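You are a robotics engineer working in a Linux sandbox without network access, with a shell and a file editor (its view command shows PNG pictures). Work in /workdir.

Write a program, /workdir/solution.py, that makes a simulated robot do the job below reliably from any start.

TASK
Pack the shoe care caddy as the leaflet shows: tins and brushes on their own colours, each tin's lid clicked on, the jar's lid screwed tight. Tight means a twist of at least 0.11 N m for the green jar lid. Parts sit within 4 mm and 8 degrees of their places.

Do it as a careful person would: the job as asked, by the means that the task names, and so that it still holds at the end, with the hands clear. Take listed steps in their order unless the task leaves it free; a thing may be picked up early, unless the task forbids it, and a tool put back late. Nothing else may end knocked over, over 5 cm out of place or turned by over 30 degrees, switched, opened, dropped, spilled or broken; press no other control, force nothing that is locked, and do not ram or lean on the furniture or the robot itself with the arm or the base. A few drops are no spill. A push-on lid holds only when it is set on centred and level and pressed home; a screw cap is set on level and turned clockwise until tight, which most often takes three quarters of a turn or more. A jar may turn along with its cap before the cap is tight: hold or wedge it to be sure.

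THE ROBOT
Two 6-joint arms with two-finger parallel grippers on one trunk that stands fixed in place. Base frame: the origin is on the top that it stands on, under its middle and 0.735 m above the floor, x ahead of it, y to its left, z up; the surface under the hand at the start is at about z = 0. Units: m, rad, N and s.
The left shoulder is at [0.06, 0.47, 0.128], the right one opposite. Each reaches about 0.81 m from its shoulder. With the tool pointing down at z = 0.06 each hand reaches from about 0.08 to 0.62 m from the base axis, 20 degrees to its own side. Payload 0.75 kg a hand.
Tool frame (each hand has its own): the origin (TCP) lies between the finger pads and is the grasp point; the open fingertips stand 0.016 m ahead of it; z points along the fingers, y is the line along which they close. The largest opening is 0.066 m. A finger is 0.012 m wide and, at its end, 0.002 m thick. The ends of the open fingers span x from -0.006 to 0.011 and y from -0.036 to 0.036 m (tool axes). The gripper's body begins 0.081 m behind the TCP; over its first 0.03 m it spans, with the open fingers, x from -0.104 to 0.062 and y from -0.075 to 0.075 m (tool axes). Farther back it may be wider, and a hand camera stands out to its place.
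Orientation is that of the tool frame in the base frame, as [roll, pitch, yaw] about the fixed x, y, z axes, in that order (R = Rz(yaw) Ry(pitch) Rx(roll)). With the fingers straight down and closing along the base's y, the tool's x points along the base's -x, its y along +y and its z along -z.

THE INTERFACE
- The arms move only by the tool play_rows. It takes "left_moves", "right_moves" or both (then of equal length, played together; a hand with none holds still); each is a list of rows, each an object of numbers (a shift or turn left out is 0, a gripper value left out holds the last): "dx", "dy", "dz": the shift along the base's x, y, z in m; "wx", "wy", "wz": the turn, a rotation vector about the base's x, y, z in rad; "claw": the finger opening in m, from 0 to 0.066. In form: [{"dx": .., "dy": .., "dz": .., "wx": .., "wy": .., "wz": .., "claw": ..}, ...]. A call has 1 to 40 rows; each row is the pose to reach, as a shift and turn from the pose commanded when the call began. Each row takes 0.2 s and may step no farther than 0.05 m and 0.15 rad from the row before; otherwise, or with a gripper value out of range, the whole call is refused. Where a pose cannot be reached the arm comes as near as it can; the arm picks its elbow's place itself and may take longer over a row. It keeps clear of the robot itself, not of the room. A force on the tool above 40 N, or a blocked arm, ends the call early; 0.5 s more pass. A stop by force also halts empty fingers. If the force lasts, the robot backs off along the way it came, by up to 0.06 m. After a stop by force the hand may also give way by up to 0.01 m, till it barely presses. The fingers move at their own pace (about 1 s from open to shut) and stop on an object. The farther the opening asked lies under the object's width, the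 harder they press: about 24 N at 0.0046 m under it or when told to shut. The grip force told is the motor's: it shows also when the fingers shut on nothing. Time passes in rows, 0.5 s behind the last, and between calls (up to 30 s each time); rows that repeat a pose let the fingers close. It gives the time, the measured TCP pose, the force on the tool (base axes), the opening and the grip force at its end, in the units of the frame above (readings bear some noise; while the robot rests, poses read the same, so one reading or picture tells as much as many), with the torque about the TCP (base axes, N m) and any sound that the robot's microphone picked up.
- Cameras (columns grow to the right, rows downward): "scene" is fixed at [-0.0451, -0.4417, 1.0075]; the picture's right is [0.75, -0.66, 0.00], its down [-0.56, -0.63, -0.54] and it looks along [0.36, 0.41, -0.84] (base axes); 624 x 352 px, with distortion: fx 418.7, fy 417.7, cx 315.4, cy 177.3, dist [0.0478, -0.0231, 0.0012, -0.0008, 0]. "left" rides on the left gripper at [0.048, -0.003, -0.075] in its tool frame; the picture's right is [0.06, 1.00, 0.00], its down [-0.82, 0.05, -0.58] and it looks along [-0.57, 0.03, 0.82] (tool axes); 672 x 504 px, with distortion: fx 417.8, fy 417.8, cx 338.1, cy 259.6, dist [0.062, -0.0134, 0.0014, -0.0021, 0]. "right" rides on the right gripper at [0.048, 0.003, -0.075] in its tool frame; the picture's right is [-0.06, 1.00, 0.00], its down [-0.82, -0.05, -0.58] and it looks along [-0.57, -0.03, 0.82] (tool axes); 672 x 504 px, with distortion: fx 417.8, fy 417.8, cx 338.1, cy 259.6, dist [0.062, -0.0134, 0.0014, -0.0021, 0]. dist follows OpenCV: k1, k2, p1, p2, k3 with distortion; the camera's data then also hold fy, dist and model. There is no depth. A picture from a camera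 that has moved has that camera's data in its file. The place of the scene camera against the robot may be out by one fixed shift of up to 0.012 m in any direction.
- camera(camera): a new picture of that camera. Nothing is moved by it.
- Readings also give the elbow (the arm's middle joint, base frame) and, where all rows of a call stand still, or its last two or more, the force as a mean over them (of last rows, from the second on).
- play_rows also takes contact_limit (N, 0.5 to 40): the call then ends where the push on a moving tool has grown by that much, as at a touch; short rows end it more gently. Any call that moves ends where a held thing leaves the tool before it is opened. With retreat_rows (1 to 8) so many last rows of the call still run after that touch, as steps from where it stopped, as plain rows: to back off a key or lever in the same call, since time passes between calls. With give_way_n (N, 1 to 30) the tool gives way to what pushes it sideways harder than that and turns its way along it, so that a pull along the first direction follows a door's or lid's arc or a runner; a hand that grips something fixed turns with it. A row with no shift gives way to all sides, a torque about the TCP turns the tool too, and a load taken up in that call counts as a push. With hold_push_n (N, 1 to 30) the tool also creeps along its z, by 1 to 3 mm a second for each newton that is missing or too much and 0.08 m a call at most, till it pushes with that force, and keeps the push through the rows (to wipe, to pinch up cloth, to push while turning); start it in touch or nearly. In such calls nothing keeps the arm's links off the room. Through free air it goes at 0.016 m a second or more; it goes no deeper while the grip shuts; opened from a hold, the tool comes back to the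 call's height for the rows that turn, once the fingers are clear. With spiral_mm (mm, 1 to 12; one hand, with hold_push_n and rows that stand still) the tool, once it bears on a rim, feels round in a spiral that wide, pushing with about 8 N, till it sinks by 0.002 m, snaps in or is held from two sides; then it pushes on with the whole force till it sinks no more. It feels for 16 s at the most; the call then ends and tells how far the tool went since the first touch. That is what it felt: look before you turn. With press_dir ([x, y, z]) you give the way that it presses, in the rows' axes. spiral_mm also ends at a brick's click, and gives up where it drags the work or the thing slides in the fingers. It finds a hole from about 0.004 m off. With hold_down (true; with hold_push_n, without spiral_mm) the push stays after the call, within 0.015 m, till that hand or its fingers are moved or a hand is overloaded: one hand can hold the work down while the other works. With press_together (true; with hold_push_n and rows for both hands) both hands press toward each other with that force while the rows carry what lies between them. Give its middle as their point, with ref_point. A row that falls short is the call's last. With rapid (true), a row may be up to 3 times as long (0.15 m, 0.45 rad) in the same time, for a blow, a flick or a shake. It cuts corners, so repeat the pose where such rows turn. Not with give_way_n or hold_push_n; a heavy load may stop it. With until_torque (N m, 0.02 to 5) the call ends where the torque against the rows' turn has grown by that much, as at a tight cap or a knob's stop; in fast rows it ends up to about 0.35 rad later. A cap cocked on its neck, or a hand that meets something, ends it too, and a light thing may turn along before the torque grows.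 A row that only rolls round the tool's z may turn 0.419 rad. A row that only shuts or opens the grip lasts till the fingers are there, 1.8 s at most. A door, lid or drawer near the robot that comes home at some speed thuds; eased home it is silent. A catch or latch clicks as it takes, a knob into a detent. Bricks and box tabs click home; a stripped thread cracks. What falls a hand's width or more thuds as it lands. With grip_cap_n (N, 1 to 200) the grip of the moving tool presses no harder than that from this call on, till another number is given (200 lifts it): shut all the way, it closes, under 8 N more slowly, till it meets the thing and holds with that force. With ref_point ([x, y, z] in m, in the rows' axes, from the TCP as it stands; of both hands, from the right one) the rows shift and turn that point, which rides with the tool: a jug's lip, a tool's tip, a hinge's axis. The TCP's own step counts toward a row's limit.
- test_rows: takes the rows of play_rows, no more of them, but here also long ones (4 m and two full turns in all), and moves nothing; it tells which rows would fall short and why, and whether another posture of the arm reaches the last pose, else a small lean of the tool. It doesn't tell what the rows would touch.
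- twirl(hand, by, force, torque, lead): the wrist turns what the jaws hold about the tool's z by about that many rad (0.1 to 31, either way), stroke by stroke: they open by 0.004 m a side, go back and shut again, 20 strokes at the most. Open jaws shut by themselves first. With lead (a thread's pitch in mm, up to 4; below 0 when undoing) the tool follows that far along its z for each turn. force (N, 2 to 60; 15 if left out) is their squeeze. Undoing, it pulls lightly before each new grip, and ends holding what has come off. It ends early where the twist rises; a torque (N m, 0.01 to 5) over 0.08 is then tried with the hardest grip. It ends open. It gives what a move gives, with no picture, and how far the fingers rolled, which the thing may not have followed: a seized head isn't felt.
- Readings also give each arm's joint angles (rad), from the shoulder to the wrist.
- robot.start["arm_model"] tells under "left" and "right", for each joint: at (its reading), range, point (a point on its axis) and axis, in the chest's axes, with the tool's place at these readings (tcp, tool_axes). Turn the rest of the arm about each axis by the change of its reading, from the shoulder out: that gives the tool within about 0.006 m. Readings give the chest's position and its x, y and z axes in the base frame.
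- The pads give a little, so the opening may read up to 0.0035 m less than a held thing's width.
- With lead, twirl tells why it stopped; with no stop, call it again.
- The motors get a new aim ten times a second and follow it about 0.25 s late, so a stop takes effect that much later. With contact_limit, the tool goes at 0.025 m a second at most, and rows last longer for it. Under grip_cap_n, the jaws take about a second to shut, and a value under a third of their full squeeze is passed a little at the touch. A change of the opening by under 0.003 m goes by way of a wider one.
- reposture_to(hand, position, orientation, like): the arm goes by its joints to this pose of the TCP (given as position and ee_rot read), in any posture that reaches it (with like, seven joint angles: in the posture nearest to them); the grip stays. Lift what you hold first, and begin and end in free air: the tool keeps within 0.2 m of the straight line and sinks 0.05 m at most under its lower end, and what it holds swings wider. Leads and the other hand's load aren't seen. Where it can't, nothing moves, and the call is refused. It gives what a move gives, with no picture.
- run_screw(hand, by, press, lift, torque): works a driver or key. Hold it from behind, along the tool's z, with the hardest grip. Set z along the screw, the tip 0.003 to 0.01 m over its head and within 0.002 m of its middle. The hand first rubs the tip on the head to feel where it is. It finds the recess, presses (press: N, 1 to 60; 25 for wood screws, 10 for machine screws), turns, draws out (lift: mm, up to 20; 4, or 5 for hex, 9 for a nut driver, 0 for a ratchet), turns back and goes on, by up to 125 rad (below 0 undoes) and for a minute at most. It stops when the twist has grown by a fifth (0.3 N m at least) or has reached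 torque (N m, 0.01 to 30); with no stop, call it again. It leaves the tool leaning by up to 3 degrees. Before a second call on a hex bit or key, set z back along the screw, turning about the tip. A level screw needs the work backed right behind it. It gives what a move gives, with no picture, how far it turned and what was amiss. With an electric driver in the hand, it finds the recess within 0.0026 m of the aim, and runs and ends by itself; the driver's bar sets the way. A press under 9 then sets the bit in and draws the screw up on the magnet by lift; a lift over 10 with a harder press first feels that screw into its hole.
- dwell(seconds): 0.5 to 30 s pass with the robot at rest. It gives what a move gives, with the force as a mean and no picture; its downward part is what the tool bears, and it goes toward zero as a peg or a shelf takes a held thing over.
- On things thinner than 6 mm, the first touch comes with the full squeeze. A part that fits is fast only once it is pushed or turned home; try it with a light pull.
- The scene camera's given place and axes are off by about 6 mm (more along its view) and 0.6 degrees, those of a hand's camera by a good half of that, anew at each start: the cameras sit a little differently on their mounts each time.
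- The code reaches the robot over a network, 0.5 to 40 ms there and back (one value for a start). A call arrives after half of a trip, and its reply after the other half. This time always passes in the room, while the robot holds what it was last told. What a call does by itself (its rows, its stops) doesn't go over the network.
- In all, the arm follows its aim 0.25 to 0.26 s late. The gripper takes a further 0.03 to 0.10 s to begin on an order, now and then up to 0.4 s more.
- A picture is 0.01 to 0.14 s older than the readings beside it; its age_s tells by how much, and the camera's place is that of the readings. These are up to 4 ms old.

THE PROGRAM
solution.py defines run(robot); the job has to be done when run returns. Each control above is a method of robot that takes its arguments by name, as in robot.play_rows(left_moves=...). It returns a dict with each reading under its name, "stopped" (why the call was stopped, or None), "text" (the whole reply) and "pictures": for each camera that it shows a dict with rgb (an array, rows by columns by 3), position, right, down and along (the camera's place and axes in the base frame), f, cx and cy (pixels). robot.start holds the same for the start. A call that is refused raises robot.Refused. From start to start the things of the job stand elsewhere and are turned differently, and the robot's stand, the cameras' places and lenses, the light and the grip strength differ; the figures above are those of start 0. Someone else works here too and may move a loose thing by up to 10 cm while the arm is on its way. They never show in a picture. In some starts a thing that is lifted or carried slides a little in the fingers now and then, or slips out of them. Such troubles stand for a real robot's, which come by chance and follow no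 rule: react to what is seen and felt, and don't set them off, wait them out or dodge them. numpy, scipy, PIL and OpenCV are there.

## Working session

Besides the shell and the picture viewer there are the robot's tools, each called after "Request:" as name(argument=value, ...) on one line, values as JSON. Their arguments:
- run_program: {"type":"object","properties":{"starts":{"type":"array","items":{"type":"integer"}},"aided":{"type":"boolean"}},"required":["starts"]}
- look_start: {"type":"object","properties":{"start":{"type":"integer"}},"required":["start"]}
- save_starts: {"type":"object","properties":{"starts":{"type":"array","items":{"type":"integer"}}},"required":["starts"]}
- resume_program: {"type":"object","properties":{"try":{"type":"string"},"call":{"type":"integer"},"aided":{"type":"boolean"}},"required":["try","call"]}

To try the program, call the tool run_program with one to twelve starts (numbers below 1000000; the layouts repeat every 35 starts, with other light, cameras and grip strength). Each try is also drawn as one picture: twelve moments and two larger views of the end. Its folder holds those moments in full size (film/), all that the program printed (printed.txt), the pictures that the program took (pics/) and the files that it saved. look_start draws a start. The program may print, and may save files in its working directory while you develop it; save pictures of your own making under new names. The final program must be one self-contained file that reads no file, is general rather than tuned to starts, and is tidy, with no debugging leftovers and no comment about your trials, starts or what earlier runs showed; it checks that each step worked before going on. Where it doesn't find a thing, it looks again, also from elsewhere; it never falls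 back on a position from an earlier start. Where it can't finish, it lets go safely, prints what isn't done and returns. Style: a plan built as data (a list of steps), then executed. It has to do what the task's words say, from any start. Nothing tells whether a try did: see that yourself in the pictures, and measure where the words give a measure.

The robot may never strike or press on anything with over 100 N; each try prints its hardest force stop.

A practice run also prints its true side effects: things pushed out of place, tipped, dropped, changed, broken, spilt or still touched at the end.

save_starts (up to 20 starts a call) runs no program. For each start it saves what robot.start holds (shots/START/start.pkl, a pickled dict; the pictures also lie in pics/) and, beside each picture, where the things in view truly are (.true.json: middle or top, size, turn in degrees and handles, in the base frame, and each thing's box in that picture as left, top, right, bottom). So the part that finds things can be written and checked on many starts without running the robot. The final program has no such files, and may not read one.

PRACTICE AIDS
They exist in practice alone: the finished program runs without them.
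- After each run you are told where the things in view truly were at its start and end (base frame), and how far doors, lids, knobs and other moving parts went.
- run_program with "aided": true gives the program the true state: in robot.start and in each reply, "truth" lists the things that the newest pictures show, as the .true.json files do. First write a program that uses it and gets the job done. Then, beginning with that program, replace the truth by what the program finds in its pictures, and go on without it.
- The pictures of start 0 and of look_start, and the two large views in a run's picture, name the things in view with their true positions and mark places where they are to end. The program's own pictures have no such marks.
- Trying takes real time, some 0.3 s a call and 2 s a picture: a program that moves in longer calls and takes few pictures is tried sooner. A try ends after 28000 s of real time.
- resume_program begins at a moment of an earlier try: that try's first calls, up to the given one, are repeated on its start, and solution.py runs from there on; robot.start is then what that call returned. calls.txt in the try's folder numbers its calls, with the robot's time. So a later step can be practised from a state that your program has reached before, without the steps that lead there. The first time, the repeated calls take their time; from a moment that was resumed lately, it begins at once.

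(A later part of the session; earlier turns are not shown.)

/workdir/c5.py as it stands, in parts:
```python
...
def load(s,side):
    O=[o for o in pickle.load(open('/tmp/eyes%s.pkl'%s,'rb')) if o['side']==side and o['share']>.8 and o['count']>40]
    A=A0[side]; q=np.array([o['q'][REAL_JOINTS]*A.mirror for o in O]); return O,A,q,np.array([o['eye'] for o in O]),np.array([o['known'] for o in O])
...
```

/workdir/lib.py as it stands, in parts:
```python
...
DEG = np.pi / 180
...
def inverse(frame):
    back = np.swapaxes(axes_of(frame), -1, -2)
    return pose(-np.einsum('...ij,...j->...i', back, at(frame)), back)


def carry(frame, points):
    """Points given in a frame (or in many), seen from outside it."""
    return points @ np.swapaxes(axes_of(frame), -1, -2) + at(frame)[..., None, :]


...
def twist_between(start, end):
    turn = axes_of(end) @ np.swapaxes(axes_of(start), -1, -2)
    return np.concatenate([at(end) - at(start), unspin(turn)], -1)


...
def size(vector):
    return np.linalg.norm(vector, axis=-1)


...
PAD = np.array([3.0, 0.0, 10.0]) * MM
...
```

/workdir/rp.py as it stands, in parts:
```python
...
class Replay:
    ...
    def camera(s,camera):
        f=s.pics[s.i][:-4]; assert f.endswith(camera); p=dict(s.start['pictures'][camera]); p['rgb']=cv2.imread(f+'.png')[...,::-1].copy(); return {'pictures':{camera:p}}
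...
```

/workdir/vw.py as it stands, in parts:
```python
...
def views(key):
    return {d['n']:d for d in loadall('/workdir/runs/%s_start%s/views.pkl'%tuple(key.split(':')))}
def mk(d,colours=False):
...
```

View /workdir/v/a.png

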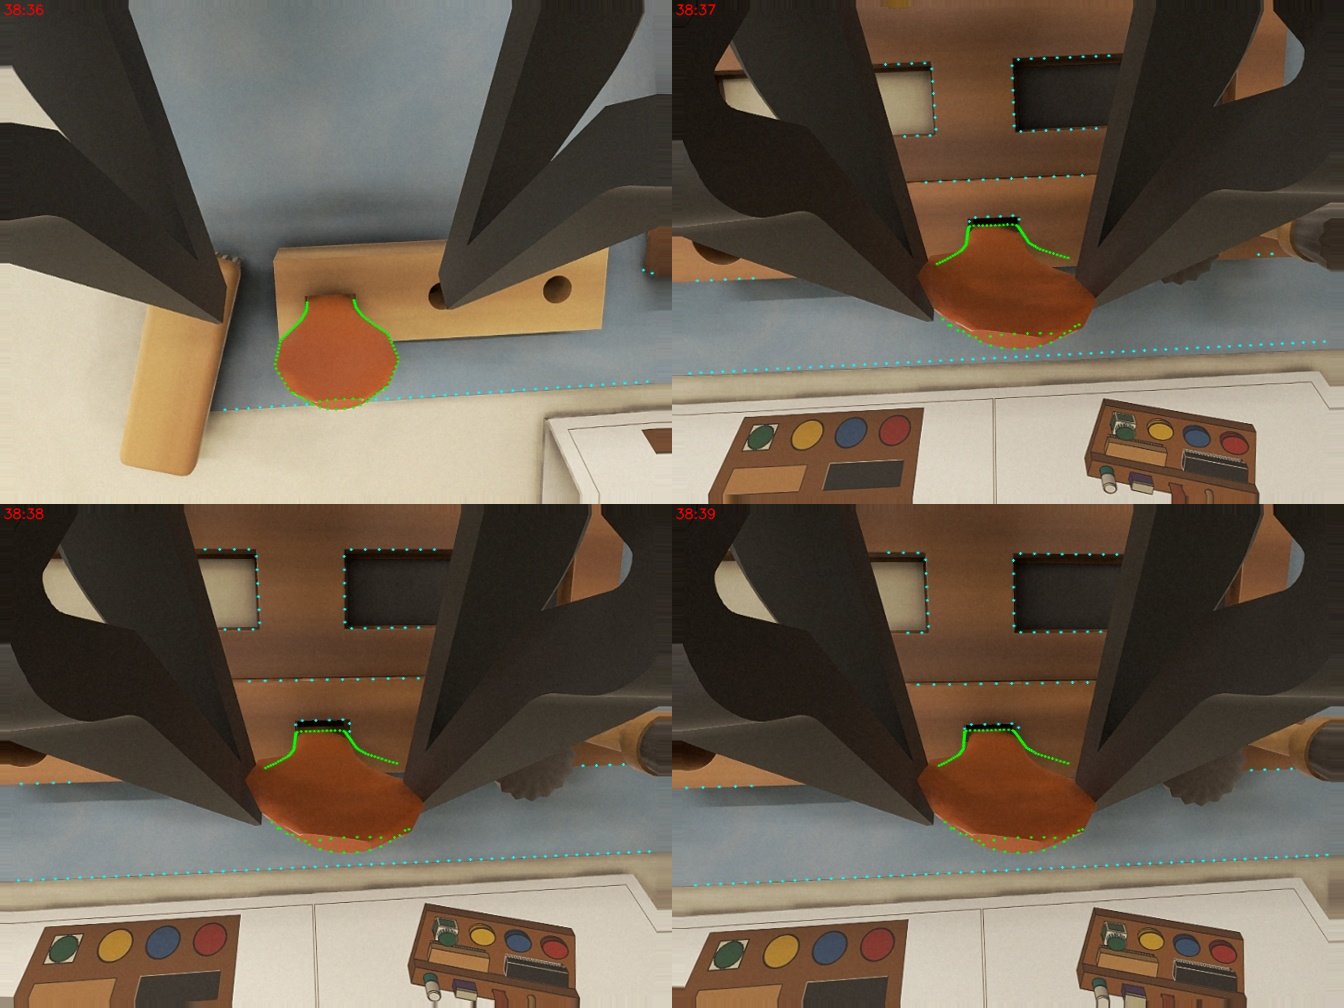

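```bash
cd /workdir && for d in runs/0{17,18,19,20,21,22,23}_start*; do [ -f $d/notes.txt ] || continue; awk -v d=${d#runs/} '/LEG/{leg=$0; sub(/^ *[0-9]+ +[0-9]+ +LEG /,"",leg); n=$1; if (leg ~ /^horn/) print d, n, leg} /TROUBLE.*(left the tool|not in the fingers)/{print d, $1, "   DROP after", $1-n, leg}' $d/notes.txt; done | sed 's/  */ /g; s/_start/:/' | cut -c1-140
```

```text
019:36 125 horn right 1.57 from [ 94.2 -340.2 12.2] z [ 3.2 71.3 -70. ] to home
019:36 144 horn left 0.16 from [74.6 0.4 28.5] z [ 1.5 -27.1 -96.3] to home
019:37 70 horn right 1.56 from [ 94.2 -340.6 12.4] z [ 2.4 70.9 -70.4] to home
019:37 70 horn right 1.56 from [ 94.2 -340.6 12.4] z [ 2.4 70.9 -70.4] to home
019:37 70 horn right 1.56 from [ 94.2 -340.6 12.4] z [ 2.4 70.9 -70.4] to home
019:37 70 horn right 1.56 from [ 94.2 -340.6 12.4] z [ 2.4 70.9 -70.4] to home
019:37 70 horn right 1.56 from [ 94.2 -340.6 12.4] z [ 2.4 70.9 -70.4] to home
019:37 112 DROP after 8 yellow tin left 0.46 from [-162.3 465.7 0. ] z [ -0.2 0.1 -100. ] to home
019:37 125 DROP after 8 yellow tin left 0.46 from [-160.5 464.2 -0.1] z [ 0. -0. -100.] to home
019:37 138 DROP after 8 yellow tin left 0.43 from [-161.1 465.8 -0.1] z [ -0.1 -0.1 -100. ] to home
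019:37 151 DROP after 8 yellow tin left 0.33 from [-162.6 464.9 5.4] z [ -0.5 2.7 -100. ] to home
019:37 164 DROP after 8 yellow tin left 0.41 from [-162.3 466.9 0. ] z [ -0.2 0. -100. ] to home
019:40 114 horn right 1.29 from [ 94.1 -340.5 12. ] z [ 3.5 26.4 -96.4] to home
019:42 224 horn right 1.58 from [ 93.4 -340.2 12.3] z [ 2.9 71.5 -69.9] to home
019:42 259 horn left 1.04 from [54.1 -4.1 17. ] z [ -6.4 -7.1 -99.5] to home
019:46 120 horn right 1.58 from [ 94.4 -340. 12.2] z [ 3.6 71.3 -70.1] to home
019:47 128 horn right 1.56 from [ 94.6 -340.9 12. ] z [ 2.5 71. -70.3] to home
019:51 126 horn right 1.55 from [ 94.1 -341. 12.1] z [ 3. 70.6 -70.7] to home
019:54 134 horn right 1.57 from [ 93.8 -340.5 11.9] z [ 2.8 71. -70.3] to home
019:59 136 horn right 1.56 from [ 94.3 -340.5 11.4] z [ 3.9 70.8 -70.5] to home
019:59 139 horn right 1.96 from [ 90.5 -320.2 7.7] z [ -0.6 81.6 -57.8] to home
019:59 168 horn left 2.91 from [135.9 48.2 59.2] z [ 72.3 -6.3 -68.8] to home
019:59 324 DROP after 8 black brush left 1.63 from [12.3 71. 21.1] z [ 6.1 -1.1 -99.8] to home
019:59 834 DROP after 8 yellow tin left 0.58 from [-161.2 308.7 5.7] z [ -2.3 -6.6 -99.8] to home
019:62 132 horn right 1.56 from [ 94.6 -341.1 12.3] z [ 3.2 70.7 -70.6] to home
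021:35 298 horn right 2.42 from [ 94.6 -340.9 12.9] z [ 74.1 -0.9 -67.2] to home
021:36 290 horn right 2.22 from [ 94.2 -340.1 12. ] z [ 73.9 0.1 -67.4] to home
021:37 90 DROP after 8 second dauber right 1.49 from [143.3 -73.9 8. ] z [ 18.2 18.5 -96.6] to [-180. -40. 0.]
021:37 95 horn right 2.23 from [ 94.9 -340.1 12.5] z [ 74.6 1. -66.6] to home
021:40 123 horn right 0.90 from [ 93.9 -341. 15.7] z [ 54.1 -1.8 -84.1] to home
021:42 349 horn right 2.23 from [ 93.9 -340.5 12.3] z [ 73.7 -0. -67.6] to home
021:47 195 DROP after 7 second dauber right 1.94 from [ 4.7 -432. 15.3] z [ 1.6 72.9 -68.5] to home
021:47 422 horn right 2.18 from [ 94.6 -340.3 11.5] z [ 74. 0. -67.2] to home
021:51 154 horn right 2.44 from [ 94.6 -340.6 12.5] z [ 74.1 -0.1 -67.1] to home
021:56 287 horn right 2.17 from [ 94.4 -340. 11.4] z [ 73.8 1.1 -67.4] to home
021:56 676 DROP after 7 yellow lid left 0.87 from [-158.5 73.1 6.4] z [ -4.3 -0. -99.9] to home
021:61 61 DROP after 5 first dauber right 0.91 from [ 99.3 -437.4 8.2] z [ 0. -0. -100.] to [-210. 0. 0.]
021:61 186 horn right 2.25 from [ 95.1 -340.4 13.1] z [ 75.2 -1.2 -65.9] to home
021:61 213 DROP after 8 eraser right 2.03 from [-137.4 -355.8 9.2] z [-21.2 14.7 -96.6] to home
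021:61 264 DROP after 7 stick right 1.51 from [-272.4 -118.5 12.4] z [-57.6 -33.2 -74.7] to home
021:64 126 horn right 1.44 from [ 94.5 -340.2 12.1] z [ 54.1 0.2 -84.1] to home
021:64 180 horn left 5.45 from [-167.4 -164.3 3.8] z [ -4. -2.9 -99.9] to [-210. 120. 3.]
021:64 187 DROP after 7 horn left 5.45 from [-167.4 -164.3 3.8] z [ -4. -2.9 -99.9] to [-210. 120. 3.]
021:64 194 horn right 5.77 from [-167.7 -163.9 3.9] z [ -4.6 -3. -99.8] to [-300. -311.9 3. ]
021:64 203 DROP after 9 horn right 5.77 from [-167.7 -163.9 3.9] z [ -4.6 -3. -99.8] to [-300. -311.9 3. ]
021:64 209 horn left 3.05 from [-308.5 -307.6 3.8] z [-38.9 -59.5 -70.3] to home
023:38 151 horn right 2.54 from [ 94.5 -340.7 12.4] z [ 74. -0. -67.3] to home
023:38 165 DROP after 14 horn right 2.54 from [ 94.5 -340.7 12.4] z [ 74. -0. -67.3] to home
023:39 115 horn right 2.64 from [ 94.2 -340.3 12.5] z [ 73.9 0.3 -67.4] to home
023:39 123 DROP after 8 horn right 2.64 from [ 94.2 -340.3 12.5] z [ 73.9 0.3 -67.4] to home
023:39 376 DROP after 8 jar left 0.28 from [150.8 418. 8.1] z [ 24. -9.8 -96.6] to home
023:39 725 DROP after 8 jar left 1.92 from [-170.6 80.2 22.1] z [ 70.9 -0.3 -70.6] to home
023:41 151 horn right 0.39 from [ 94.2 -340.2 11.7] z [ 30.2 0.2 -95.3] to home
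023:41 160 horn right 0.36 from [ 95.6 -341. 12.3] z [ 31.1 -0.9 -95.1] to home
023:41 171 horn right 0.35 from [ 94.5 -340.9 11.9] z [ 30.5 -0.9 -95.2] to home
023:43 130 horn right 2.24 from [ 94.5 -340.2 11.7] z [ 74.1 0.4 -67.2] to home
023:44 172 horn right 2.33 from [ 94.2 -340.4 12.2] z [ 73.7 0.4 -67.6] to home
023:44 208 DROP after 7 eraser right 6.62 from [ 184.1 -348.9 10.3] z [ -0. 0. -100.] to [-265.1 -134.5 10.2]
023:49 149 horn right 2.45 from [ 94.5 -340.7 12.4] z [ 74. -0.3 -67.2] to home
023:50 133 horn right 0.45 from [ 94. -340.5 12.2] z [ 30.2 0. -95.3] to home
023:52 157 horn right 0.40 from [ 93.7 -340.8 12.2] z [ 29.8 0. -95.5] to home
023:52 640 DROP after 9 jar left 0.56 from [ 8.6 387.2 8.1] z [-24.4 -8.5 -96.6] to home
023:71 132 horn right 2.23 from [ 94.4 -339.9 12.4] z [ 73.8 0.9 -67.4] to home
023:71 141 DROP after 9 horn right 2.23 from [ 94.4 -339.9 12.4] z [ 73.8 0.9 -67.4] to home
023:71 181 DROP after 6 eraser right 5.87 from [-265.5 53.7 8.6] z [ -0.5 -0.2 -100. ] to [-265.1 54.5 10.2]
023:99 127 horn right 1.97 from [ 94.7 -339.9 13.5] z [ 74.9 1.4 -66.3] to home
023:99 243 DROP after 6 black brush right 1.88 from [-118.9 -311.5 7.9] z [ 1.6 -25.8 -96.6] to home
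```

```bash
cd /workdir && cat src/b_arm.py | sed -n 95,251p; sed -n 118,126p runs/023_start39/calls.txt | cut -c1-250
```

```text
            if attempt:
                weights /= 1 + np.einsum('ni,nij,nj->n', misses, weights, misses)[:, None, None] / 20
            self.doubt = np.linalg.inv(self.prior + (np.swapaxes(slopes, 1, 2) @ weights @ slopes).sum(0))
            pull = np.einsum('nia,nij,nj->a', slopes, weights, misses)
            self.errors = self.errors + self.doubt @ (pull - self.prior @ (self.errors - self.settled))

    def loosen(self):
        """Allows for the caddy having slid and turned a little since the last sight of it."""
        slides = np.zeros((3, 15))
        slides[:, 6:9], slides[2, 0] = [0.4 * MM * X, 0.4 * MM * Y, 0.002 * np.cross(Z, self.base)], 0.002
        self.settled, self.sights, self.doubt = self.errors, [], self.doubt + slides.T @ slides
        self.prior = np.linalg.inv(self.doubt)


class Arm:
    """One arm. Angles are the read ones, mirrored for the left arm; poses are true ones, in the caddy's frame.

    The motors' friction gives each joint a dead band. Moves lead the aim by that band and
    then take it back, so that the joint lands on its mark and does not creep afterwards.
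    """

    def __init__(self, robot, side):
        model = robot.start['arm_model'][side]
        self.robot, self.side, self.reply = robot, side, robot.start
        self.mirror = np.array([-1, 1, 1, -1, 1, -1]) if side == 'left' else np.ones(6)
        self.limits = np.sort(np.array(model['range'])[REAL_JOINTS] * self.mirror[:, None], 1)
        self.shoulder = np.add(model['point'][1], robot.start['chest position'])
        self.slack = np.zeros(6)
        self.model = ArmModel(self.shoulder - CADDY_GUESS, self.read_mount())
        self.drift, self.gain = np.eye(4), None
        self.held, self.grip, self.width, self.sounds = None, np.eye(4), 0.0, ''
        self.rest = np.array([0.3, -0.15, 1.45, 0.0, 1.75, 0.0]) * [self.mirror[0], 1, 1, 1, 1, 1]

    def read_mount(self):
        read = pose(self.reply[self.side + '_position'],
                    Rotation.from_euler('xyz', self.reply[self.side + '_ee_rot']).as_matrix())
        return inverse(read) @ picture_pose(self.reply['pictures'][self.side])

    @property
    def q(self):
        return np.array(self.reply[self.side + '_joint angles'])[REAL_JOINTS] * self.mirror

    @property
    def opening(self):
        return self.reply[self.side + '_opening']

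    @property
    def gripping(self):
        return max(self.width - 0.006, 0.0005) < self.opening < self.width + 0.005

    def ask(self, control, **arguments):
        try:
            reply = getattr(self.robot, control)(**arguments)
        except self.robot.Refused as refusal:
            raise Trouble(str(refusal))
        self.sounds += str(reply.get('heard') or '')
        return reply

    def tool(self, q=None):
        q = self.q if q is None else q
        return self.drift @ shifted(chain(q + self.model.offsets)[0], self.model.base)

    def solve(self, tool):
        return unchain(shifted(inverse(self.drift) @ tool, -self.model.base)) - self.model.offsets

    def line(self, start, end, step):
        """Joint angles along the straight way between two tool poses."""
        twist = twist_between(start, end)
        count = int(max(size(twist[:3]), 0.15 * size(twist[3:])) / step) + 3
        return self.solve(nudge(start, np.outer(np.arange(1, count + 1) / count, twist)))

    def play(self, aims, claw=None, **options):
        """Sends joint aims as rows, in as many calls as it takes; returns why it stopped, if it did."""
        frames = chain(np.vstack([self.q + self.slack, aims]))[0]
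        rows = [frames[0]]
        for end in frames[1:]:
            start, twist = rows[-1], twist_between(rows[-1], end)
            count = int(max(size(twist[:3]) / 0.045, size(twist[3:]) / 0.14)) + 1
            rows += [nudge(start, twist * (i + 1) / count) for i in range(count)]
        while len(rows) > 1:
            twists = twist_between(rows[0], np.array(rows[1:41]))
            twists = twists[np.maximum.accumulate(size(twists[:, 3:])) < 2.95]
            rows = rows[len(twists):]
            moves = [dict(zip(('dx', 'dy', 'dz', 'wx', 'wy', 'wz'), map(float, twist))) for twist in twists]
            if claw is not None:
                moves = [dict(move, claw=float(claw)) for move in moves]
            self.reply = self.ask('play_rows', **{self.side + '_moves': moves}, **options)
            if self.reply['stopped']:
                return self.reply['stopped']
        return None

    def claw(self, opening, **options):
        self.reply = self.ask('play_rows', **{self.side + '_moves': [{'claw': float(opening)}] * 2}, **options)

    def follow(self, path, touching=False, rest=2, **options):
        """Runs along joint angles. When touching, what is left short stays on the books as a push."""
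        start, path = self.q, np.atleast_2d(path)
        mark, way, aims = start.copy(), np.zeros(6), []
        for q in path:
            moved = np.abs(q - mark) > 0.6 * COUNT
            way, mark = np.where(moved, np.sign(q - mark), way), np.where(moved, q, mark)
            aims.append(q + way * dead_band(q))
        stopped = self.play(aims + [aims[-1]] * rest + [path[-1]], **options)
        left = path[-1] - self.q
        slid = (way != 0) & (np.abs(self.q - start) > COUNT)
        self.slack = np.zeros(6) if stopped else left if touching else np.where(slid, 0, left - way * np.abs(left))
        return stopped

    def press(self, force):
        """Bears straight down with this force (N) by the spring of the joints, then eases off; returns why it stopped."""
        q = self.q
        levers = (at(self.tool(q + 1e-4 * np.eye(6))) - at(self.tool()))[:, 2] / 1e-4
        lead = -levers * force / STIFFNESS - np.sign(levers) * (np.abs(levers) > 0.1) * dead_band(q)
        stopped = self.play(q + np.outer([0.3, 0.5, 0.65, 0.8, 0.9, 1, 1, 1, 1, 0.6, 0.2, 0], lead))
        self.slack = np.zeros(6) if stopped else q - self.q
        return stopped

    def twist(self, sink, torque):
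        """Rolls the hand clockwise, sinking so far per rad. Where the torque rises, it creeps on till it bears that much.

        Returns the torque that it bore at rest, or 0 if the wrist came to its end.
        """
        roll, borne = np.eye(6)[5], 0.0
        angles = np.arange(0.1, self.limits[5, 1] - 0.45 - self.q[5], 0.1)
        path = self.solve(shifted(self.tool(), -sink * np.outer(angles, Z))) + np.outer(angles, roll)
        if self.follow(path, until_torque=0.8 * torque):
            for q in self.q + np.outer(np.arange(0.025, 0.41, 0.025), roll):
                self.follow(q, touching=True)
                borne = -np.dot(self.reply[self.side + '_moment'], chain(self.q)[0][:3, 2])
                note('   creep', self.q[5] * 1e3, q[5] * 1e3, '%.3f' % borne)
                if abs(borne) > torque:
                    break
        return abs(borne)


class Landing:
    """Approaches of one place, each with all joints sliding the same way. The arm's misses there are averaged out."""

    def __init__(self, arm, back):
        self.arm, self.back, self.way, self.aim, self.tries = arm, back, None, None, []

    def go(self, tool):
        arm = self.arm
        goal, top = arm.solve(np.array([tool, shifted(tool, self.back)]))
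        if not np.isfinite(goal + top).all():
            raise Trouble('out of reach')
        if self.way is None:
            self.way = np.where(goal - top > -0.002, 1, -1)
        misses = [aim - arm.solve(reached) for aim, reached in self.tries[-4:]]
        self.aim = goal + sum(misses) / max(len(misses), 1)
        run_up = self.way * np.maximum(np.abs(goal - top), RUN_UP)
        stopped = arm.follow(self.aim - np.outer([1, 1, 0.8, 0.6, 0.48, 0.38, 0.3, 0.22, 0.15, 0.1, 0.05, 0], run_up), True)
        if stopped:
            raise Trouble(stopped)

    def ended_at(self, tool):
        self.tries.append((self.aim, tool))
118 345.2 s camera
119 348.4 s play_rows
120 351.9 s play_rows
121 353.3 s play_rows
122 356.5 s play_rows
123 358.8 s play_rows
124 360.3 s play_rows
125 366.6 s play_rows
126 368.6 s play_rows
```

```bash
cd /workdir && cat dev0.py; cat rp.py | head -60; sed -n '/^def shell/,/^def /p' src/c0_shapes.py
```

```text
# ---- dev only
import sys,pickle,time,traceback; sys.path.insert(0,'/workdir')
np.set_printoptions(linewidth=200,suppress=True,precision=1)
LOG=open('notes.txt','w',buffering=1); DEV={'n':0,'calls':0,'t':0,'truth':{}}
def say(*a): print('%4d %5.0f'%(DEV['calls'],DEV['t']),*[('%.2f'%x if isinstance(x,(float,np.floating)) else x) for x in a],file=LOG)
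TN={'first dauber':'dauber brush','second dauber':'dauber brush','horn':'pocket horn','eraser':'suede eraser','stick':'proofing stick','black brush':'black travel brush','beige brush':'beige travel brush','jar':'shoe cream jar','jar lid':'green jar lid','block':'drying block'}
for c in('red','blue','yellow'): TN[c+' tin']=c+' wax tin'; TN[c+' lid']=c+' wax lid'
def offset():
    L,R=DEV['cell'].arms; off=(L.shoulder-L.model.base+R.shoulder-R.model.base)/2
    return np.array([min((.358,.308),key=lambda x:abs(x-off[0])),min((.042,-.008),key=lambda x:abs(x-off[1])),0])
def vs_truth(thing,frame):
    mid=carry(frame,thing.shape.middle[None])[0]; c=[t for t in DEV.get('last_truth') or [] if t['name']==TN[thing.name]]
    if not c: return ''
    t=min(c,key=lambda t:size(np.array(t['centre'])-offset()-mid))
    return 'err %s tilt %.0f/%d'%((mid-np.array(t['centre'])+offset())*1e3,np.arccos(frame[2,2].clip(-1,1))/DEG,t['tilt'])
def note(tag,*a):
    if a and isinstance(a[0],Thing) and len(a)==4:
        thing,view,seen,before=a; DEV['n']+=1; im=view.rgb[...,::-1].copy()
        oth=DEV['cell'].screens(thing)
        for u in view.contour(thing.shape,seen.frame,oth)[1]: cv2.circle(im,tuple(np.rint(u*8).astype(int).tolist()),6,(0,255,0),-1,cv2.LINE_AA,3)
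        for u in view.contour(CADDY,np.eye(4),[(thing.shape,seen.frame)]+oth[2:])[1]: cv2.circle(im,tuple(np.rint(u*8).astype(int).tolist()),6,(255,255,0),-1,cv2.LINE_AA,3)
        cv2.imwrite('p%03d.jpg'%DEV['n'],im[::-1,::-1])
        pickle.dump(dict(png=cv2.imencode('.jpg',view.rgb,[1,97,cv2.IMWRITE_JPEG_SAMPLING_FACTOR,cv2.IMWRITE_JPEG_SAMPLING_FACTOR_444])[1].tobytes(),n=DEV['n'],tag=tag,name=thing.name,eye=view.eye,focus=view.focus,centre=view.centre,free=np.packbits(view.free),frame=seen.frame,before=before,tool=view.arm.tool(),gain=view.arm.gain,opening=view.arm.opening,cad=view.share,truth=DEV.get('last_truth'),off=offset(),others=[(t.name,t.frame) for t in DEV['cell'].things if t.frame is not None and t is not thing]),open('views.pkl','ab'))
        say('   ',tag,'p%d'%DEV['n'],thing.name,'cad',view.share,'sh',seen.share,'od',seen.odds,'move',twist_between(before,seen.frame)*1e3,vs_truth(thing,seen.frame))
    elif tag=='packer': DEV['cell']=a[0]
    elif tag=='found':
        say('found; cpu',time.process_time())
        for t in DEV['cell'].things: say('  ',t.name,None if t.frame is None else at(t.frame)*1e3,'' if t.frame is None else vs_truth(t,t.frame))
    else: say(tag,*a)
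class Watched:
    def __init__(s,robot): s.r=robot; s.start=robot.start; s.Refused=robot.Refused; s.log=open('log.pkl','ab')
    def __getattr__(s,name):
        def call(**kw):
            if DEV['calls']>DEV.get('most',1300): raise SystemError('too many calls')
            r=getattr(s.r,name)(**kw); DEV['calls']+=1; DEV['t']=r.get('t',DEV['t'])
            if r.get('truth') is not None and r.get('pictures'): DEV['last_truth']=r['truth']
            pickle.dump((name,kw,{k:v for k,v in r.items() if k not in('pictures','truth')}),s.log)
            if r.get('stopped'): say('  STOPPED',r['stopped'][:110])
            if r.get('heard'): say('  SOUND',r['heard'])
            return r
        return call
_run=run
def run(robot):
    try: _run(Watched(robot))
    except Exception: say(traceback.format_exc()); raise
    finally: say('END cpu',time.process_time())
# replay of a run's pictures through the present code
from vw import *
import json,lib,time,re
lib.note=lambda *a:None
class Replay:
    class Refused(Exception): pass
    def __init__(s,key):
        s.run,s.st=key.split(':'); s.dir='/workdir/runs/%s_start%s/'%(s.run,s.st); s.start=pickle.load(open('/workdir/shots/%s/start.pkl'%s.st,'rb')); s.log=loadall(s.dir+'log.pkl'); s.i=0
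        s.pics=sorted((f for f in glob.glob(s.dir+'pics/*.png') if '/000_' not in f),key=lambda f:int(f.split('/')[-1].split('_')[0])); s.pics=dict(zip([i for i,x in enumerate(s.log) if x[0]=='camera'],s.pics))
    def camera(s,camera):
        f=s.pics[s.i][:-4]; assert f.endswith(camera); p=dict(s.start['pictures'][camera]); p['rgb']=cv2.imread(f+'.png')[...,::-1].copy(); return {'pictures':{camera:p}}
def replay(key,upto,cls=Packer,act=None):
    R=Replay(key); C=cls(R); by={A.side:A for A in C.arms}; out=[]
    for R.i,(name,kw,r) in enumerate(R.log[:upto]):
        if name=='camera':
            V=(act or (lambda C,A:C.look(A)))(C,by[kw['camera']]); V.call=R.i+1; out.append(V)
        else:
            for A in C.arms: A.reply=r
    return C,out
def regain(C,views):
    for A in C.arms:
        own=[V for V in views if V.arm is A]; A.gain=matched_gain(own[:12])
        for V in own:
            V.read_colours(A.gain)
            V.furnish(C.furniture(),True)
def shell(paint, thickness, rings):
    """A thin body whose edges curl toward y. Each ring gives its height, its half width and its curl."""
    angles = np.radians([0, 25, 48, 70, 90, 110, 132, 155, 180, 205, 228, 250, 270, 290, 312, 335])
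    grid = np.array([np.c_[half * np.cos(angles), thickness / 2 * (np.sin(angles) - 1) + curl * np.cos(angles) ** 2,
                           np.full(16, z)] for z, half, curl in rings])
    shape = Shape(*(Part(paint, *grid[ring:ring + 2, np.r_[side:side + 3, -side - 2:1 - side]])
                    for ring in range(len(rings) - 1) for side in (0, 2, 4, 6)))
    grid, after = grid * MM, np.roll(grid, -1, 1) * MM
    faces = np.vstack([[[-Z] * 16], unit(np.cross(after[1:] - grid[:-1], grid[1:] - after[:-1])), [[Z] * 16]])
    rows = []
    for ring, side in np.ndindex(grid.shape[:2]):
        rows += edge_rows(grid[ring, side], after[ring, side], faces[ring:ring + 2, side], shape.spacing)
        if ring:
            rows += edge_rows(*grid[ring - 1:ring + 1, side], faces[ring, [side - 1, side]], shape.spacing)
    shape.edges = np.array(rows)
    return shape
```

```bash
cd /workdir && cat > solution.py <<'EOF'
import pickle, numpy as np
def loadall(f):
    f=open(f,'rb'); out=[]
    while True:
        try: out.append(pickle.load(f))
        except EOFError: return out
def run(robot):
    log=loadall('/workdir/runs/023_start39/log.pkl')
    for n in range(120,124): print(n+1, log[n][0], {k:log[n][2][k] for k in ('right_position','right_opening','right_grip_force','right_ft_force')})
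    r=robot.camera(camera='right'); print([t for t in r['truth'] if 'horn' in t['name'] or 'block' in t['name']])
    r=robot.camera(camera='scene'); print([t for t in r['truth'] if 'horn' in t['name']])
    rows=log[122][1]['right_moves']
    for m in rows[:12]: print({k:round(v,3) for k,v in m.items()})
    r=robot.play_rows(right_moves=rows[:6]); print(r['stopped'], r['right_opening'])
    r=robot.camera(camera='right'); print([t for t in r['truth'] if 'horn' in t['name']])
EOF
```

```text
(no output)
```

Request:
resume_program(try="023_start39", call=122, aided=true)

```text
start 39: the program ran to its end; ended at 359 s after 4 calls; force stops 0; side effects: none; picture: runs/024_start39/film.png
truly, at the start (base frame, m): red wax tin middle [0.6, 0.362, 0.011], turned -142.0 degrees; blue wax tin middle [0.212, 0.044, 0.019], turned -138.0 degrees; yellow wax tin middle [0.375, 0.438, 0.019], turned 89.0 degrees; shoe cream jar middle [0.509, 0.46, 0.033], turned -113.0 degrees; black travel brush middle [0.346, -0.21, 0.025], turned 35.0 degrees; beige travel brush middle [0.22, -0.314, 0.025], turned -108.0 degrees; dauber brush middle [0.554, -0.224, 0.052], turned 52.0 degrees; dauber brush middle [0.353, -0.415, 0.052], turned -58.0 degrees; pocket horn middle [0.449, -0.299, 0.072], turned -90.0 degrees; suede eraser middle [0.421, -0.384, 0.037], turned 18.0 degrees; proofing stick middle [0.344, -0.308, 0.047], turned 61.0 degrees; red wax lid middle [0.279, 0.383, 0.013], turned 144.0 degrees; blue wax lid middle [0.265, 0.546, 0.005], turned 60.0 degrees; yellow wax lid middle [0.449, 0.334, 0.013], turned 172.0 degrees; green jar lid middle [0.374, 0.348, 0.015], turned 10.0 degrees; shoe care caddy middle [0.358, 0.042, 0.031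], turned -90.0 degrees
truly, at the end (base frame, m): red wax tin middle [0.6, 0.362, 0.011], turned -142.0 degrees; blue wax tin middle [0.212, 0.044, 0.019], turned -138.0 degrees; yellow wax tin middle [0.375, 0.438, 0.019], turned 89.0 degrees; shoe cream jar middle [0.509, 0.46, 0.033], turned -113.0 degrees; black travel brush middle [0.346, -0.21, 0.025], turned 35.0 degrees; beige travel brush middle [0.22, -0.314, 0.025], turned -108.0 degrees; dauber brush middle [0.433, 0.111, 0.074], turned -10.0 degrees; dauber brush middle [0.434, 0.17, 0.074], turned -60.0 degrees; pocket horn middle [0.502, -0.235, 0.012], turned -168.0 degrees; suede eraser middle [0.421, -0.384, 0.037], turned 18.0 degrees; proofing stick middle [0.344, -0.308, 0.047], turned 61.0 degrees; red wax lid middle [0.279, 0.383, 0.013], turned 144.0 degrees; blue wax lid middle [0.265, 0.546, 0.005], turned 60.0 degrees; yellow wax lid middle [0.449, 0.334, 0.013], turned 172.0 degrees; green jar lid middle [0.374, 0.348, 0.015], turned 10.0 degrees; drying block middle [0.452, -0.243, 0.023], turned -90.0 degrees
121 play_rows {'right_position': [0.4457, -0.2955, 0.1143], 'right_opening': 0.0364, 'right_grip_force': 32.7, 'right_ft_force': [-2.8, -2.2, 0.1]}
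122 play_rows {'right_position': [0.4458, -0.2964, 0.1561], 'right_opening': 0.0364, 'right_grip_force': 33.3, 'right_ft_force': [-0.6, 1.7, -1.6]}
123 play_rows {'right_position': [0.4373, -0.2854, 0.2239], 'right_opening': 0.0, 'right_grip_force': 25.3, 'right_ft_force': [1.7, 3.1, 3.6]}
124 play_rows {'right_position': [0.4376, -0.2856, 0.2236], 'right_opening': 0.0461, 'right_grip_force': 0.0, 'right_ft_force': [1.6, 2.7, 2.3]}
[{'name': 'pocket horn', 'centre': [0.45, -0.298, 0.115], 'size': [0.038, 0.008, 0.12], 'yaw': -90.0, 'tilt': 2, 'foot_top_z': [0.055, 0.175]}, {'name': 'drying block', 'centre': [0.452, -0.243, 0.023], 'size': [0.165, 0.045, 0.03], 'yaw': -90.0, 'tilt': 0, 'foot_top_z': [0.008, 0.038]}]
[{'name': 'pocket horn', 'centre': [0.45, -0.298, 0.115], 'size': [0.038, 0.008, 0.12], 'yaw': -90.0, 'tilt': 1, 'foot_top_z': [0.055, 0.175]}]
{'dx': 0.0, 'dy': -0.0, 'dz': 0.023, 'wx': 0.01, 'wy': -0.013, 'wz': -0.004}
{'dx': -0.0, 'dy': -0.001, 'dz': 0.038, 'wx': 0.009, 'wy': -0.012, 'wz': -0.006}
{'dx': -0.0, 'dy': -0.001, 'dz': 0.053, 'wx': 0.009, 'wy': -0.011, 'wz': -0.008}
{'dx': -0.001, 'dy': -0.002, 'dz': 0.067, 'wx': 0.009, 'wy': -0.01, 'wz': -0.011}
{'dx': -0.004, 'dy': 0.003, 'dz': 0.07, 'wx': 0.065, 'wy': 0.002, 'wz': -0.061}
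{'dx': -0.008, 'dy': 0.007, 'dz': 0.072, 'wx': 0.121, 'wy': 0.014, 'wz': -0.111}
{'dx': -0.014, 'dy': 0.018, 'dz': 0.065, 'wx': 0.205, 'wy': 0.061, 'wz': -0.213}
{'dx': -0.019, 'dy': 0.022, 'dz': 0.067, 'wx': 0.255, 'wy': 0.075, 'wz': -0.264}
{'dx': -0.023, 'dy': 0.027, 'dz': 0.069, 'wx': 0.305, 'wy': 0.088, 'wz': -0.314}
{'dx': -0.028, 'dy': 0.031, 'dz': 0.071, 'wx': 0.352, 'wy': 0.104, 'wz': -0.365}
{'dx': -0.033, 'dy': 0.036, 'dz': 0.073, 'wx': 0.4, 'wy': 0.119, 'wz': -0.415}
{'dx': -0.039, 'dy': 0.04, 'dz': 0.076, 'wx': 0.445, 'wy': 0.135, 'wz': -0.466}
stopped in row 6 (right hand): the held thing left the tool; the commanded pose is now the measured one 0.0
[{'name': 'pocket horn', 'centre': [0.502, -0.235, 0.012], 'size': [0.038, 0.008, 0.12], 'yaw': -168.0, 'tilt': 91, 'foot_top_z': [0.005, 0.018]}]
```

```bash
cd /workdir && ls runs/024_start39/pics | tail -5; python3 - <<'EOF'
import cv2,glob,numpy as np
fs=sorted(glob.glob('runs/024_start39/pics/*right.png'))[-2:]
print(fs)
cv2.imwrite('v/a.png',np.hstack([cv2.imread(f)[::-1,::-1] for f in fs]))
EOF
```

```text
155_right.png
156_scene.json
156_scene.png
158_right.json
158_right.png
['runs/024_start39/pics/155_right.png', 'runs/024_start39/pics/158_right.png']
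```

View /workdir/v/a.png

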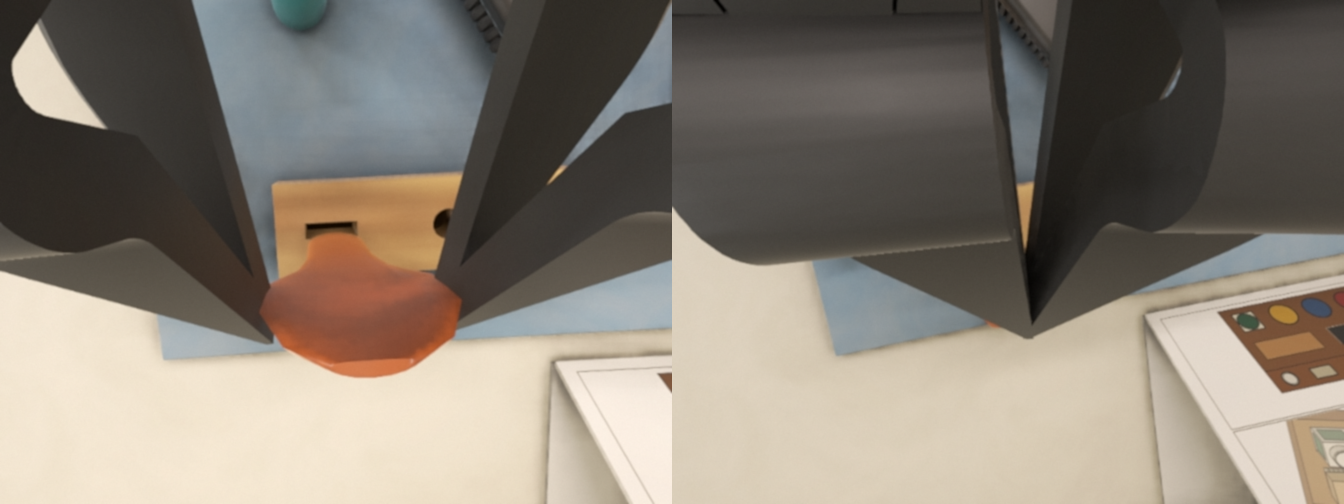

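```bash
cd /workdir && cat vw.py | head -30; cat > s1.py <<'EOF'
from vw import *
import glob,re
np.set_printoptions(linewidth=200,suppress=True,precision=0)
for d in sorted(glob.glob('runs/02[13]_start*')):
    key=d[5:8]+':'+d.split('start')[1]; V=loadall(d+'/views.pkl'); out=[]
    for a,b in zip(V,V[1:]):
        if b['tag']=='held' and a['tag']=='refit' and a['name']==b['name']:
            t=b['tool']; pad=carry(t,PAD[None])[0]
            loc=carry(inverse(b['before']),pad[None]); d_=carry(b['frame'],loc)[0]-pad
            rot=twist_between(b['before'],b['frame'])[3:]@t[:3,:3]/DEG
            if size(d_)>3e-3 or size(rot)>6: out.append('%s p%d w%s t%s r%s'%(b['name'],b['n'],d_*1e3,d_@t[:3,:3]*1e3,rot))
    print(key,'; '.join(out).replace('.',''))
EOF
OMP_NUM_THREADS=1 python3 s1.py | sed 's/  */ /g; s/\[ /[/g'
```

```text
from lib import *
import pickle,sys,glob
from tools import sheet
np.set_printoptions(linewidth=200,suppress=True,precision=1)
def loadall(p):
    f=open(p,'rb'); out=[]
    while True:
        try: out.append(pickle.load(f))
        except (EOFError,pickle.UnpicklingError): return out
def views(key):
    return {d['n']:d for d in loadall('/workdir/runs/%s_start%s/views.pkl'%tuple(key.split(':')))}
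def mk(d,colours=False):
    V=View.__new__(View); V.rgb=cv2.imdecode(np.frombuffer(d['png'],np.uint8),1); V.size=np.array(V.rgb.shape[1::-1]); V.focus,V.centre,V.eye=d['focus'],d['centre'],d['eye']
    V.free=np.unpackbits(d['free'])[:V.size.prod()].reshape(V.rgb.shape[:2]).astype(bool); V.d=d
    if colours:
        V.read_colours(d['gain'])
        for S in (TABLE,WALLS,LEAFLET,CADDY): V.expect(S,np.eye(4))
    return V
def zoom(V,shape,frame,out=420,draw=True,others=(),margin=14):
    px=V.project(carry(frame,shape.corners))[0]; lo,hi=px.min(0).clip(0,V.size),px.max(0).clip(0,V.size); c=(lo+hi)/2; k=out/((hi-lo).max()+2*margin)
    M=np.array([[-k,0,out/2+k*c[0]],[0,-k,out/2+k*c[1]]]); im=cv2.warpAffine(np.ascontiguousarray(V.rgb[...,::-1]),M,(out,out),flags=cv2.INTER_CUBIC)
    im=(255*(im/255.)**.75).astype(np.uint8)
    if draw:
        for u in V.contour(shape,frame,others)[1]: cv2.circle(im,tuple(np.rint((M@np.r_[u,1])*8).astype(int).tolist()),8,(0,255,0),-1,cv2.LINE_AA,3)
    return im
if __name__=='__main__':
    D=views(sys.argv[1]); o=dict(a.split('=') for a in sys.argv[2:] if '=' in a); ns=[int(a) for a in sys.argv[2:] if '=' not in a]; by={t.name:t for t in parts_list()}
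    sheet([zoom(mk(D[n]),by[D[n]['name']].shape,D[n]['frame'],int(o.get('out',420)),int(o.get('draw',1))) for n in ns],'v/a.png',int(o.get('cols',4)),labels=ns)
021:35 second dauber p26 w[0 -1 -5] t[1 -0 5] r[1 -9 -2]; yellow lid p171 w[1 1 -1] t[0 -0 1] r[-1 -25 1]
021:36 
021:37 
021:40 red tin p64 w[-1 0 3] t[1 0 -3] r[1 8 -0]
021:42 
021:47 jar lid p134 w[0 0 -4] t[-1 -0 4] r[0 1 0]
021:51 
021:56 second dauber p20 w[-0 -2 5] t[2 0 -4] r[-0 -1 -0]
021:61 
021:64 
023:38 first dauber p2 w[0 1 4] t[-0 0 -4] r[0 0 0]; second dauber p24 w[-0 0 4] t[0 0 -4] r[-0 0 0]; black brush p60 w[1 2 -4] t[-0 0 5] r[0 1 -0]
023:39 red tin p67 w[-0 0 -5] t[-0 0 5] r[-0 -2 0]
023:41 
023:43 
023:44 
023:49 
023:50 
023:52 
023:71 first dauber p7 w[0 1 0] t[1 0 0] r[-1 -9 2]; blue lid p102 w[3 2 -7] t[3 0 7] r[-1 -8 1]; jar p117 w[0 -1 -3] t[-1 0 3] r[0 2 0]
023:99 jar lid p122 w[-0 1 -4] t[-2 0 3] r[-1 -2 1]
```

```bash
cd /workdir && for s in 36 42 46 47 59; do echo "== $s"; awk '/LEG horn/{f=1} /LEG/&&!/horn/{f=0} f' runs/019_start$s/notes.txt | head -22 | sed 's/  */ /g; s/^ //; s/^\([0-9]*\) [0-9]* /\1 /; s/\[ /[/g; s/ \]/]/g' | cut -c1-130; done | head -75
```

```text
== 36
125 LEG horn right 1.57 from [94.2 -340.2 12.2] z [3.2 71.3 -70.] to home
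128 refit p22 horn cad 0.50 sh 0.54 od 1.42 move [2.8 0.3 7.3 47.8 -7.8 19.4] err [2.8 -2.4 7.3] tilt 4/2
130 at grip [-1. -0.5 -1. -0.8 3.9 2.3]
131 closed 5.60 7.00 33.20
135 held p23 horn cad 0.98 sh 0.53 od 1.42 move [1.6 -2. -0.9 -21.3 -7. -11.6] err [-0.3 -1. 4.3] tilt 1/3
135 lower 38.00 miss [0.2 2.2 -36.3 20.5 -0. 9.1] tool [1. 0.3 0.8]
137 held p24 horn cad 0.99 sh 0.41 od 1.38 move [0.6 -1.7 -0.6 -20.4 -4.7 3.8] err [-0.3 -1.3 3.9] tilt 1/2
137 lower 27.00 miss [-0.1 1.8 -24. 23.8 5.1 -6.6] tool [0.6 -0.3 2.4]
139 held p25 horn cad 0.92 sh 0.62 od 1.53 move [1.5 -0.3 -0.7 -11.1 -12.4 19.2] err [1.3 -0.5 3.] tilt 1/2
139 down [-2.3 0.6 -3. 19. 16. -20.5]
141 held p26 horn cad 0.92 sh 0.62 od 1.52 move [0.2 -1.6 -0.1 -16.3 -2.1 4.6] err [1.6 -0.9 2.8] tilt 1/2
141 down [-2.5 1. -2.9 18.3 15.3 -22.]
144 refit p27 horn cad 0.97 sh 0.62 od 1.67 move [-3. -6.6 3.7 5.2 13.9 28.9] err [0.4 -5.8 6.5] tilt 1/0
144 LEG horn left 0.16 from [74.6 0.4 28.5] z [1.5 -27.1 -96.3] to home
147 refit p28 horn cad 0.95 sh 0.58 od 1.14 move [-1. 10.2 -0.1 124.9 30. -78.4] err [0.9 -3.1 6.1] tilt 7/0
151 at grip [-0.2 0.5 1.6 -0.4 2.3 -3.4]
152 closed 5.30 7.00 32.70
156 held p29 horn cad 0.95 sh 0.33 od 1.13 move [3.7 -6. -8.6 -141.7 -35.9 46.7] err [-0.2 -0.7 -3.5] tilt 9/7
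156 lower 38.00 miss [-3.4 7.2 -30.2 144.7 40.7 -43.1] tool [0.7 0.8 -0.8]
156 TROUBLE out of reach
158 held p30 horn cad 0.99 sh 0.29 od 1.22 move [-0.8 1.1 0.2 11.5 5.9 3.2] err [-0.7 -0.4 -3.8] tilt 7/7
158 RECOVER FAILED the grip does not suit the place
== 42
224 LEG horn right 1.58 from [93.4 -340.2 12.3] z [2.9 71.5 -69.9] to home
227 refit p21 horn cad 1.00 sh 0.41 od 1.10 move [0.9 0.3 -0.6 12.1 -8. -1.2] err [0.6 -0.3 -0.4] tilt 2/2
229 at grip [-1. 0.4 0.4 -0.5 -0.6 1.2]
230 closed 5.90 7.00 32.90
234 held p22 horn cad 0.98 sh 0.42 od 0.83 move [-6.7 39. 5.4 351.2 77.1 6.5] err [-3.9 18.3 0.6] tilt 20/2
234 lower 38.00 miss [7.7 -36.7 -41.3 -347.5 -81.6 -10.7] tool [0.4 1.9 2.1]
236 held p23 horn cad 0.95 sh 0.47 od 0.88 move [-0.8 -1.9 -0.7 -16. 7.6 -1.4] err [-3.4 17.1 -6.4] tilt 1/22
236 lower 38.00 miss [0.8 1. -35.6 17.5 -8. -0.8] tool [-0.1 -1. 1.6]
238 held p24 horn cad 0.93 sh 0.53 od 0.89 move [-0.8 -1.4 0.1 -10. 7.7 1.8] err [-3.7 15.9 -5.7] tilt 1/21
238 lower 27.00 miss [1. 1.7 -29.3 9.3 -5.8 -5.7] tool [0.4 0.3 -2.1]
240 held p25 horn cad 0.95 sh 0.44 od 0.94 move [-0.2 -1.8 0.7 -17.2 3. -11.4] err [-3.8 17.6 -5.4] tilt 1/23
240 down [0.9 -2.5 -24.7 -14.4 15.6 -5.4]
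242 held p26 horn cad 0.94 sh 0.41 od 0.99 move [-2.4 -13.6 7.9 -120.4 13.8 -25.8] err [-5. 13.6 2.9] tilt 4/25
242 down [2.3 5.4 -32.1 67.5 27.9 4.9]
244 held p27 horn cad 0.98 sh 0.46 od 0.91 move [0.5 0.7 -0.4 8.3 -3.4 0.7] err [-4.7 14.4 2.8] tilt 1/21
244 lower 38.00 miss [-0.8 0. -38.8 -8.9 7.3 1.] tool [0.1 0.8 -1.2]
246 held p28 horn cad 0.99 sh 0.59 od 0.70 move [-1.1 2.2 0.4 22.7 13.2 -0.5] err [-5.6 15.8 3.] tilt 2/23
246 lower 27.00 miss [1. -3.7 -33. -31.6 -7.2 -2.9] tool [0.5 -0.6 -5.5]
248 held p29 horn cad 0.97 sh 0.54 od 0.57 move [-1.2 6. 0.5 61.9 13.5 0.3] err [-5.1 18. 2.4] tilt 4/25
248 lower 38.00 miss [2. -5.7 -40.5 -60.5 -14.4 -3.7] tool [0.6 0.1 -2.]
250 held p30 horn cad 0.95 sh 0.60 od 0.58 move [0.1 3.3 0. 31.5 -0.5 -4.4] err [-5.3 19.7 2.1] tilt 1/29
250 lower 38.00 miss [0.4 -2.2 -35.1 -25.3 -2.7 4.6] tool [0.2 0.4 2.9]
== 46
120 LEG horn right 1.58 from [94.4 -340. 12.2] z [3.6 71.3 -70.1] to home
123 refit p20 horn cad 0.90 sh 0.49 od 0.76 move [-0.9 -3.3 -0. -24.2 8. 6.8] err [-0.5 -1.3 0.1] tilt 2/2
126 at grip [-0.8 0.1 -0.3 -2.8 -0.5 -2.8]
127 closed 6.00 7.00 21.70
131 held p21 horn cad 0.99 sh 0.75 od 1.26 move [-5.6 19.7 5.2 192.2 69.5 -35.1] err [-2.1 6.6 4.4] tilt 12/2
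131 lower 38.00 miss [3.1 -19.1 -40.6 -192.8 -70.6 42.3] tool [-2.5 0.7 2.6]
133 held p22 horn cad 0.97 sh 0.62 od 1.08 move [-0. 0.1 -0.2 2.5 0.4 -3.5] err [-3.1 7.2 2.7] tilt 0/10
133 lower 38.00 miss [0.1 -0.6 -41.7 -6.4 -1. 0.4] tool [0. -0.1 -3.9]
135 held p23 horn cad 0.99 sh 0.72 od 1.15 move [-0.5 1.4 -0.6 10.2 6.2 0.3] err [-3.2 10.4 2.2] tilt 2/13
135 lower 27.00 miss [-0.1 -6.3 -34.2 -31.8 4.1 -6.1] tool [0.4 -2.7 -7.6]
137 held p24 horn cad 0.99 sh 0.65 od 1.28 move [0.2 -0.3 -0.3 -4.7 -2.4 0.5] err [-3.6 9.8 1.1] tilt 1/15
137 lower 38.00 miss [0.6 2.2 -36.1 16.4 -0.6 -2.9] tool [0.5 0.7 1.4]
139 held p25 horn cad 0.98 sh 0.69 od 1.26 move [0.6 -1. -0.1 -15.5 -6.4 -3.3] err [-4.1 12.9 1.1] tilt 1/18
139 lower 27.00 miss [0.4 -2.6 -32.1 5.7 11.2 -0.7] tool [1.4 -2.5 -5.1]
141 held p26 horn cad 0.98 sh 0.61 od 1.45 move [-0.2 -2.8 -0.3 -27.2 1.9 -0.9] err [-3.9 10.7 0.2] tilt 2/18
141 lower 38.00 miss [1.4 5.7 -34.3 39.7 -9.1 -0.8] tool [0.5 1.6 3.3]
143 held p27 horn cad 0.99 sh 0.61 od 1.32 move [-0.1 3.1 0.2 29.7 2.4 6.6] err [-2.9 12.5 0.8] tilt 1/16
143 lower 38.00 miss [0.6 -0.6 -34.8 -18. -11.4 -5.5] tool [-0.4 1.3 3.2]
145 held p28 horn cad 0.98 sh 0.60 od 1.39 move [0.2 -2.3 0. -24.1 -1.3 4.2] err [-3.1 12.3 0.4] tilt 1/19
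145 lower 27.00 miss [0. 3. -31.4 21.1 1.4 -6.2] tool [0.2 1. -4.4]
147 held p29 horn cad 0.99 sh 0.54 od 1.44 move [0.3 -1.9 -0.1 -19. -2.2 4.] err [-2.8 12.6 0.8] tilt 2/18
147 lower 38.00 miss [-1.4 3. -35.8 27.5 2.8 -1.7] tool [-1. 0.3 2.]
== 47
128 LEG horn right 1.56 from [94.6 -340.9 12.] z [2.5 71. -70.3] to home
131 refit p21 horn cad 0.91 sh 0.59 od 0.95 move [-0.8 -1.5 -0.1 -12.3 5.3 24.7] err [-0.1 -1. -0.2] tilt 2/2
133 at grip [-0.2 0.1 0.4 0.2 1.3 -0.8]
134 closed 5.60 7.00 33.20
138 held p22 horn cad 0.98 sh 0.60 od 0.99 move [-1.4 35.6 21.4 394.1 38.6 -51.5] err [-0.6 12.5 17.4] tilt 22/1
```

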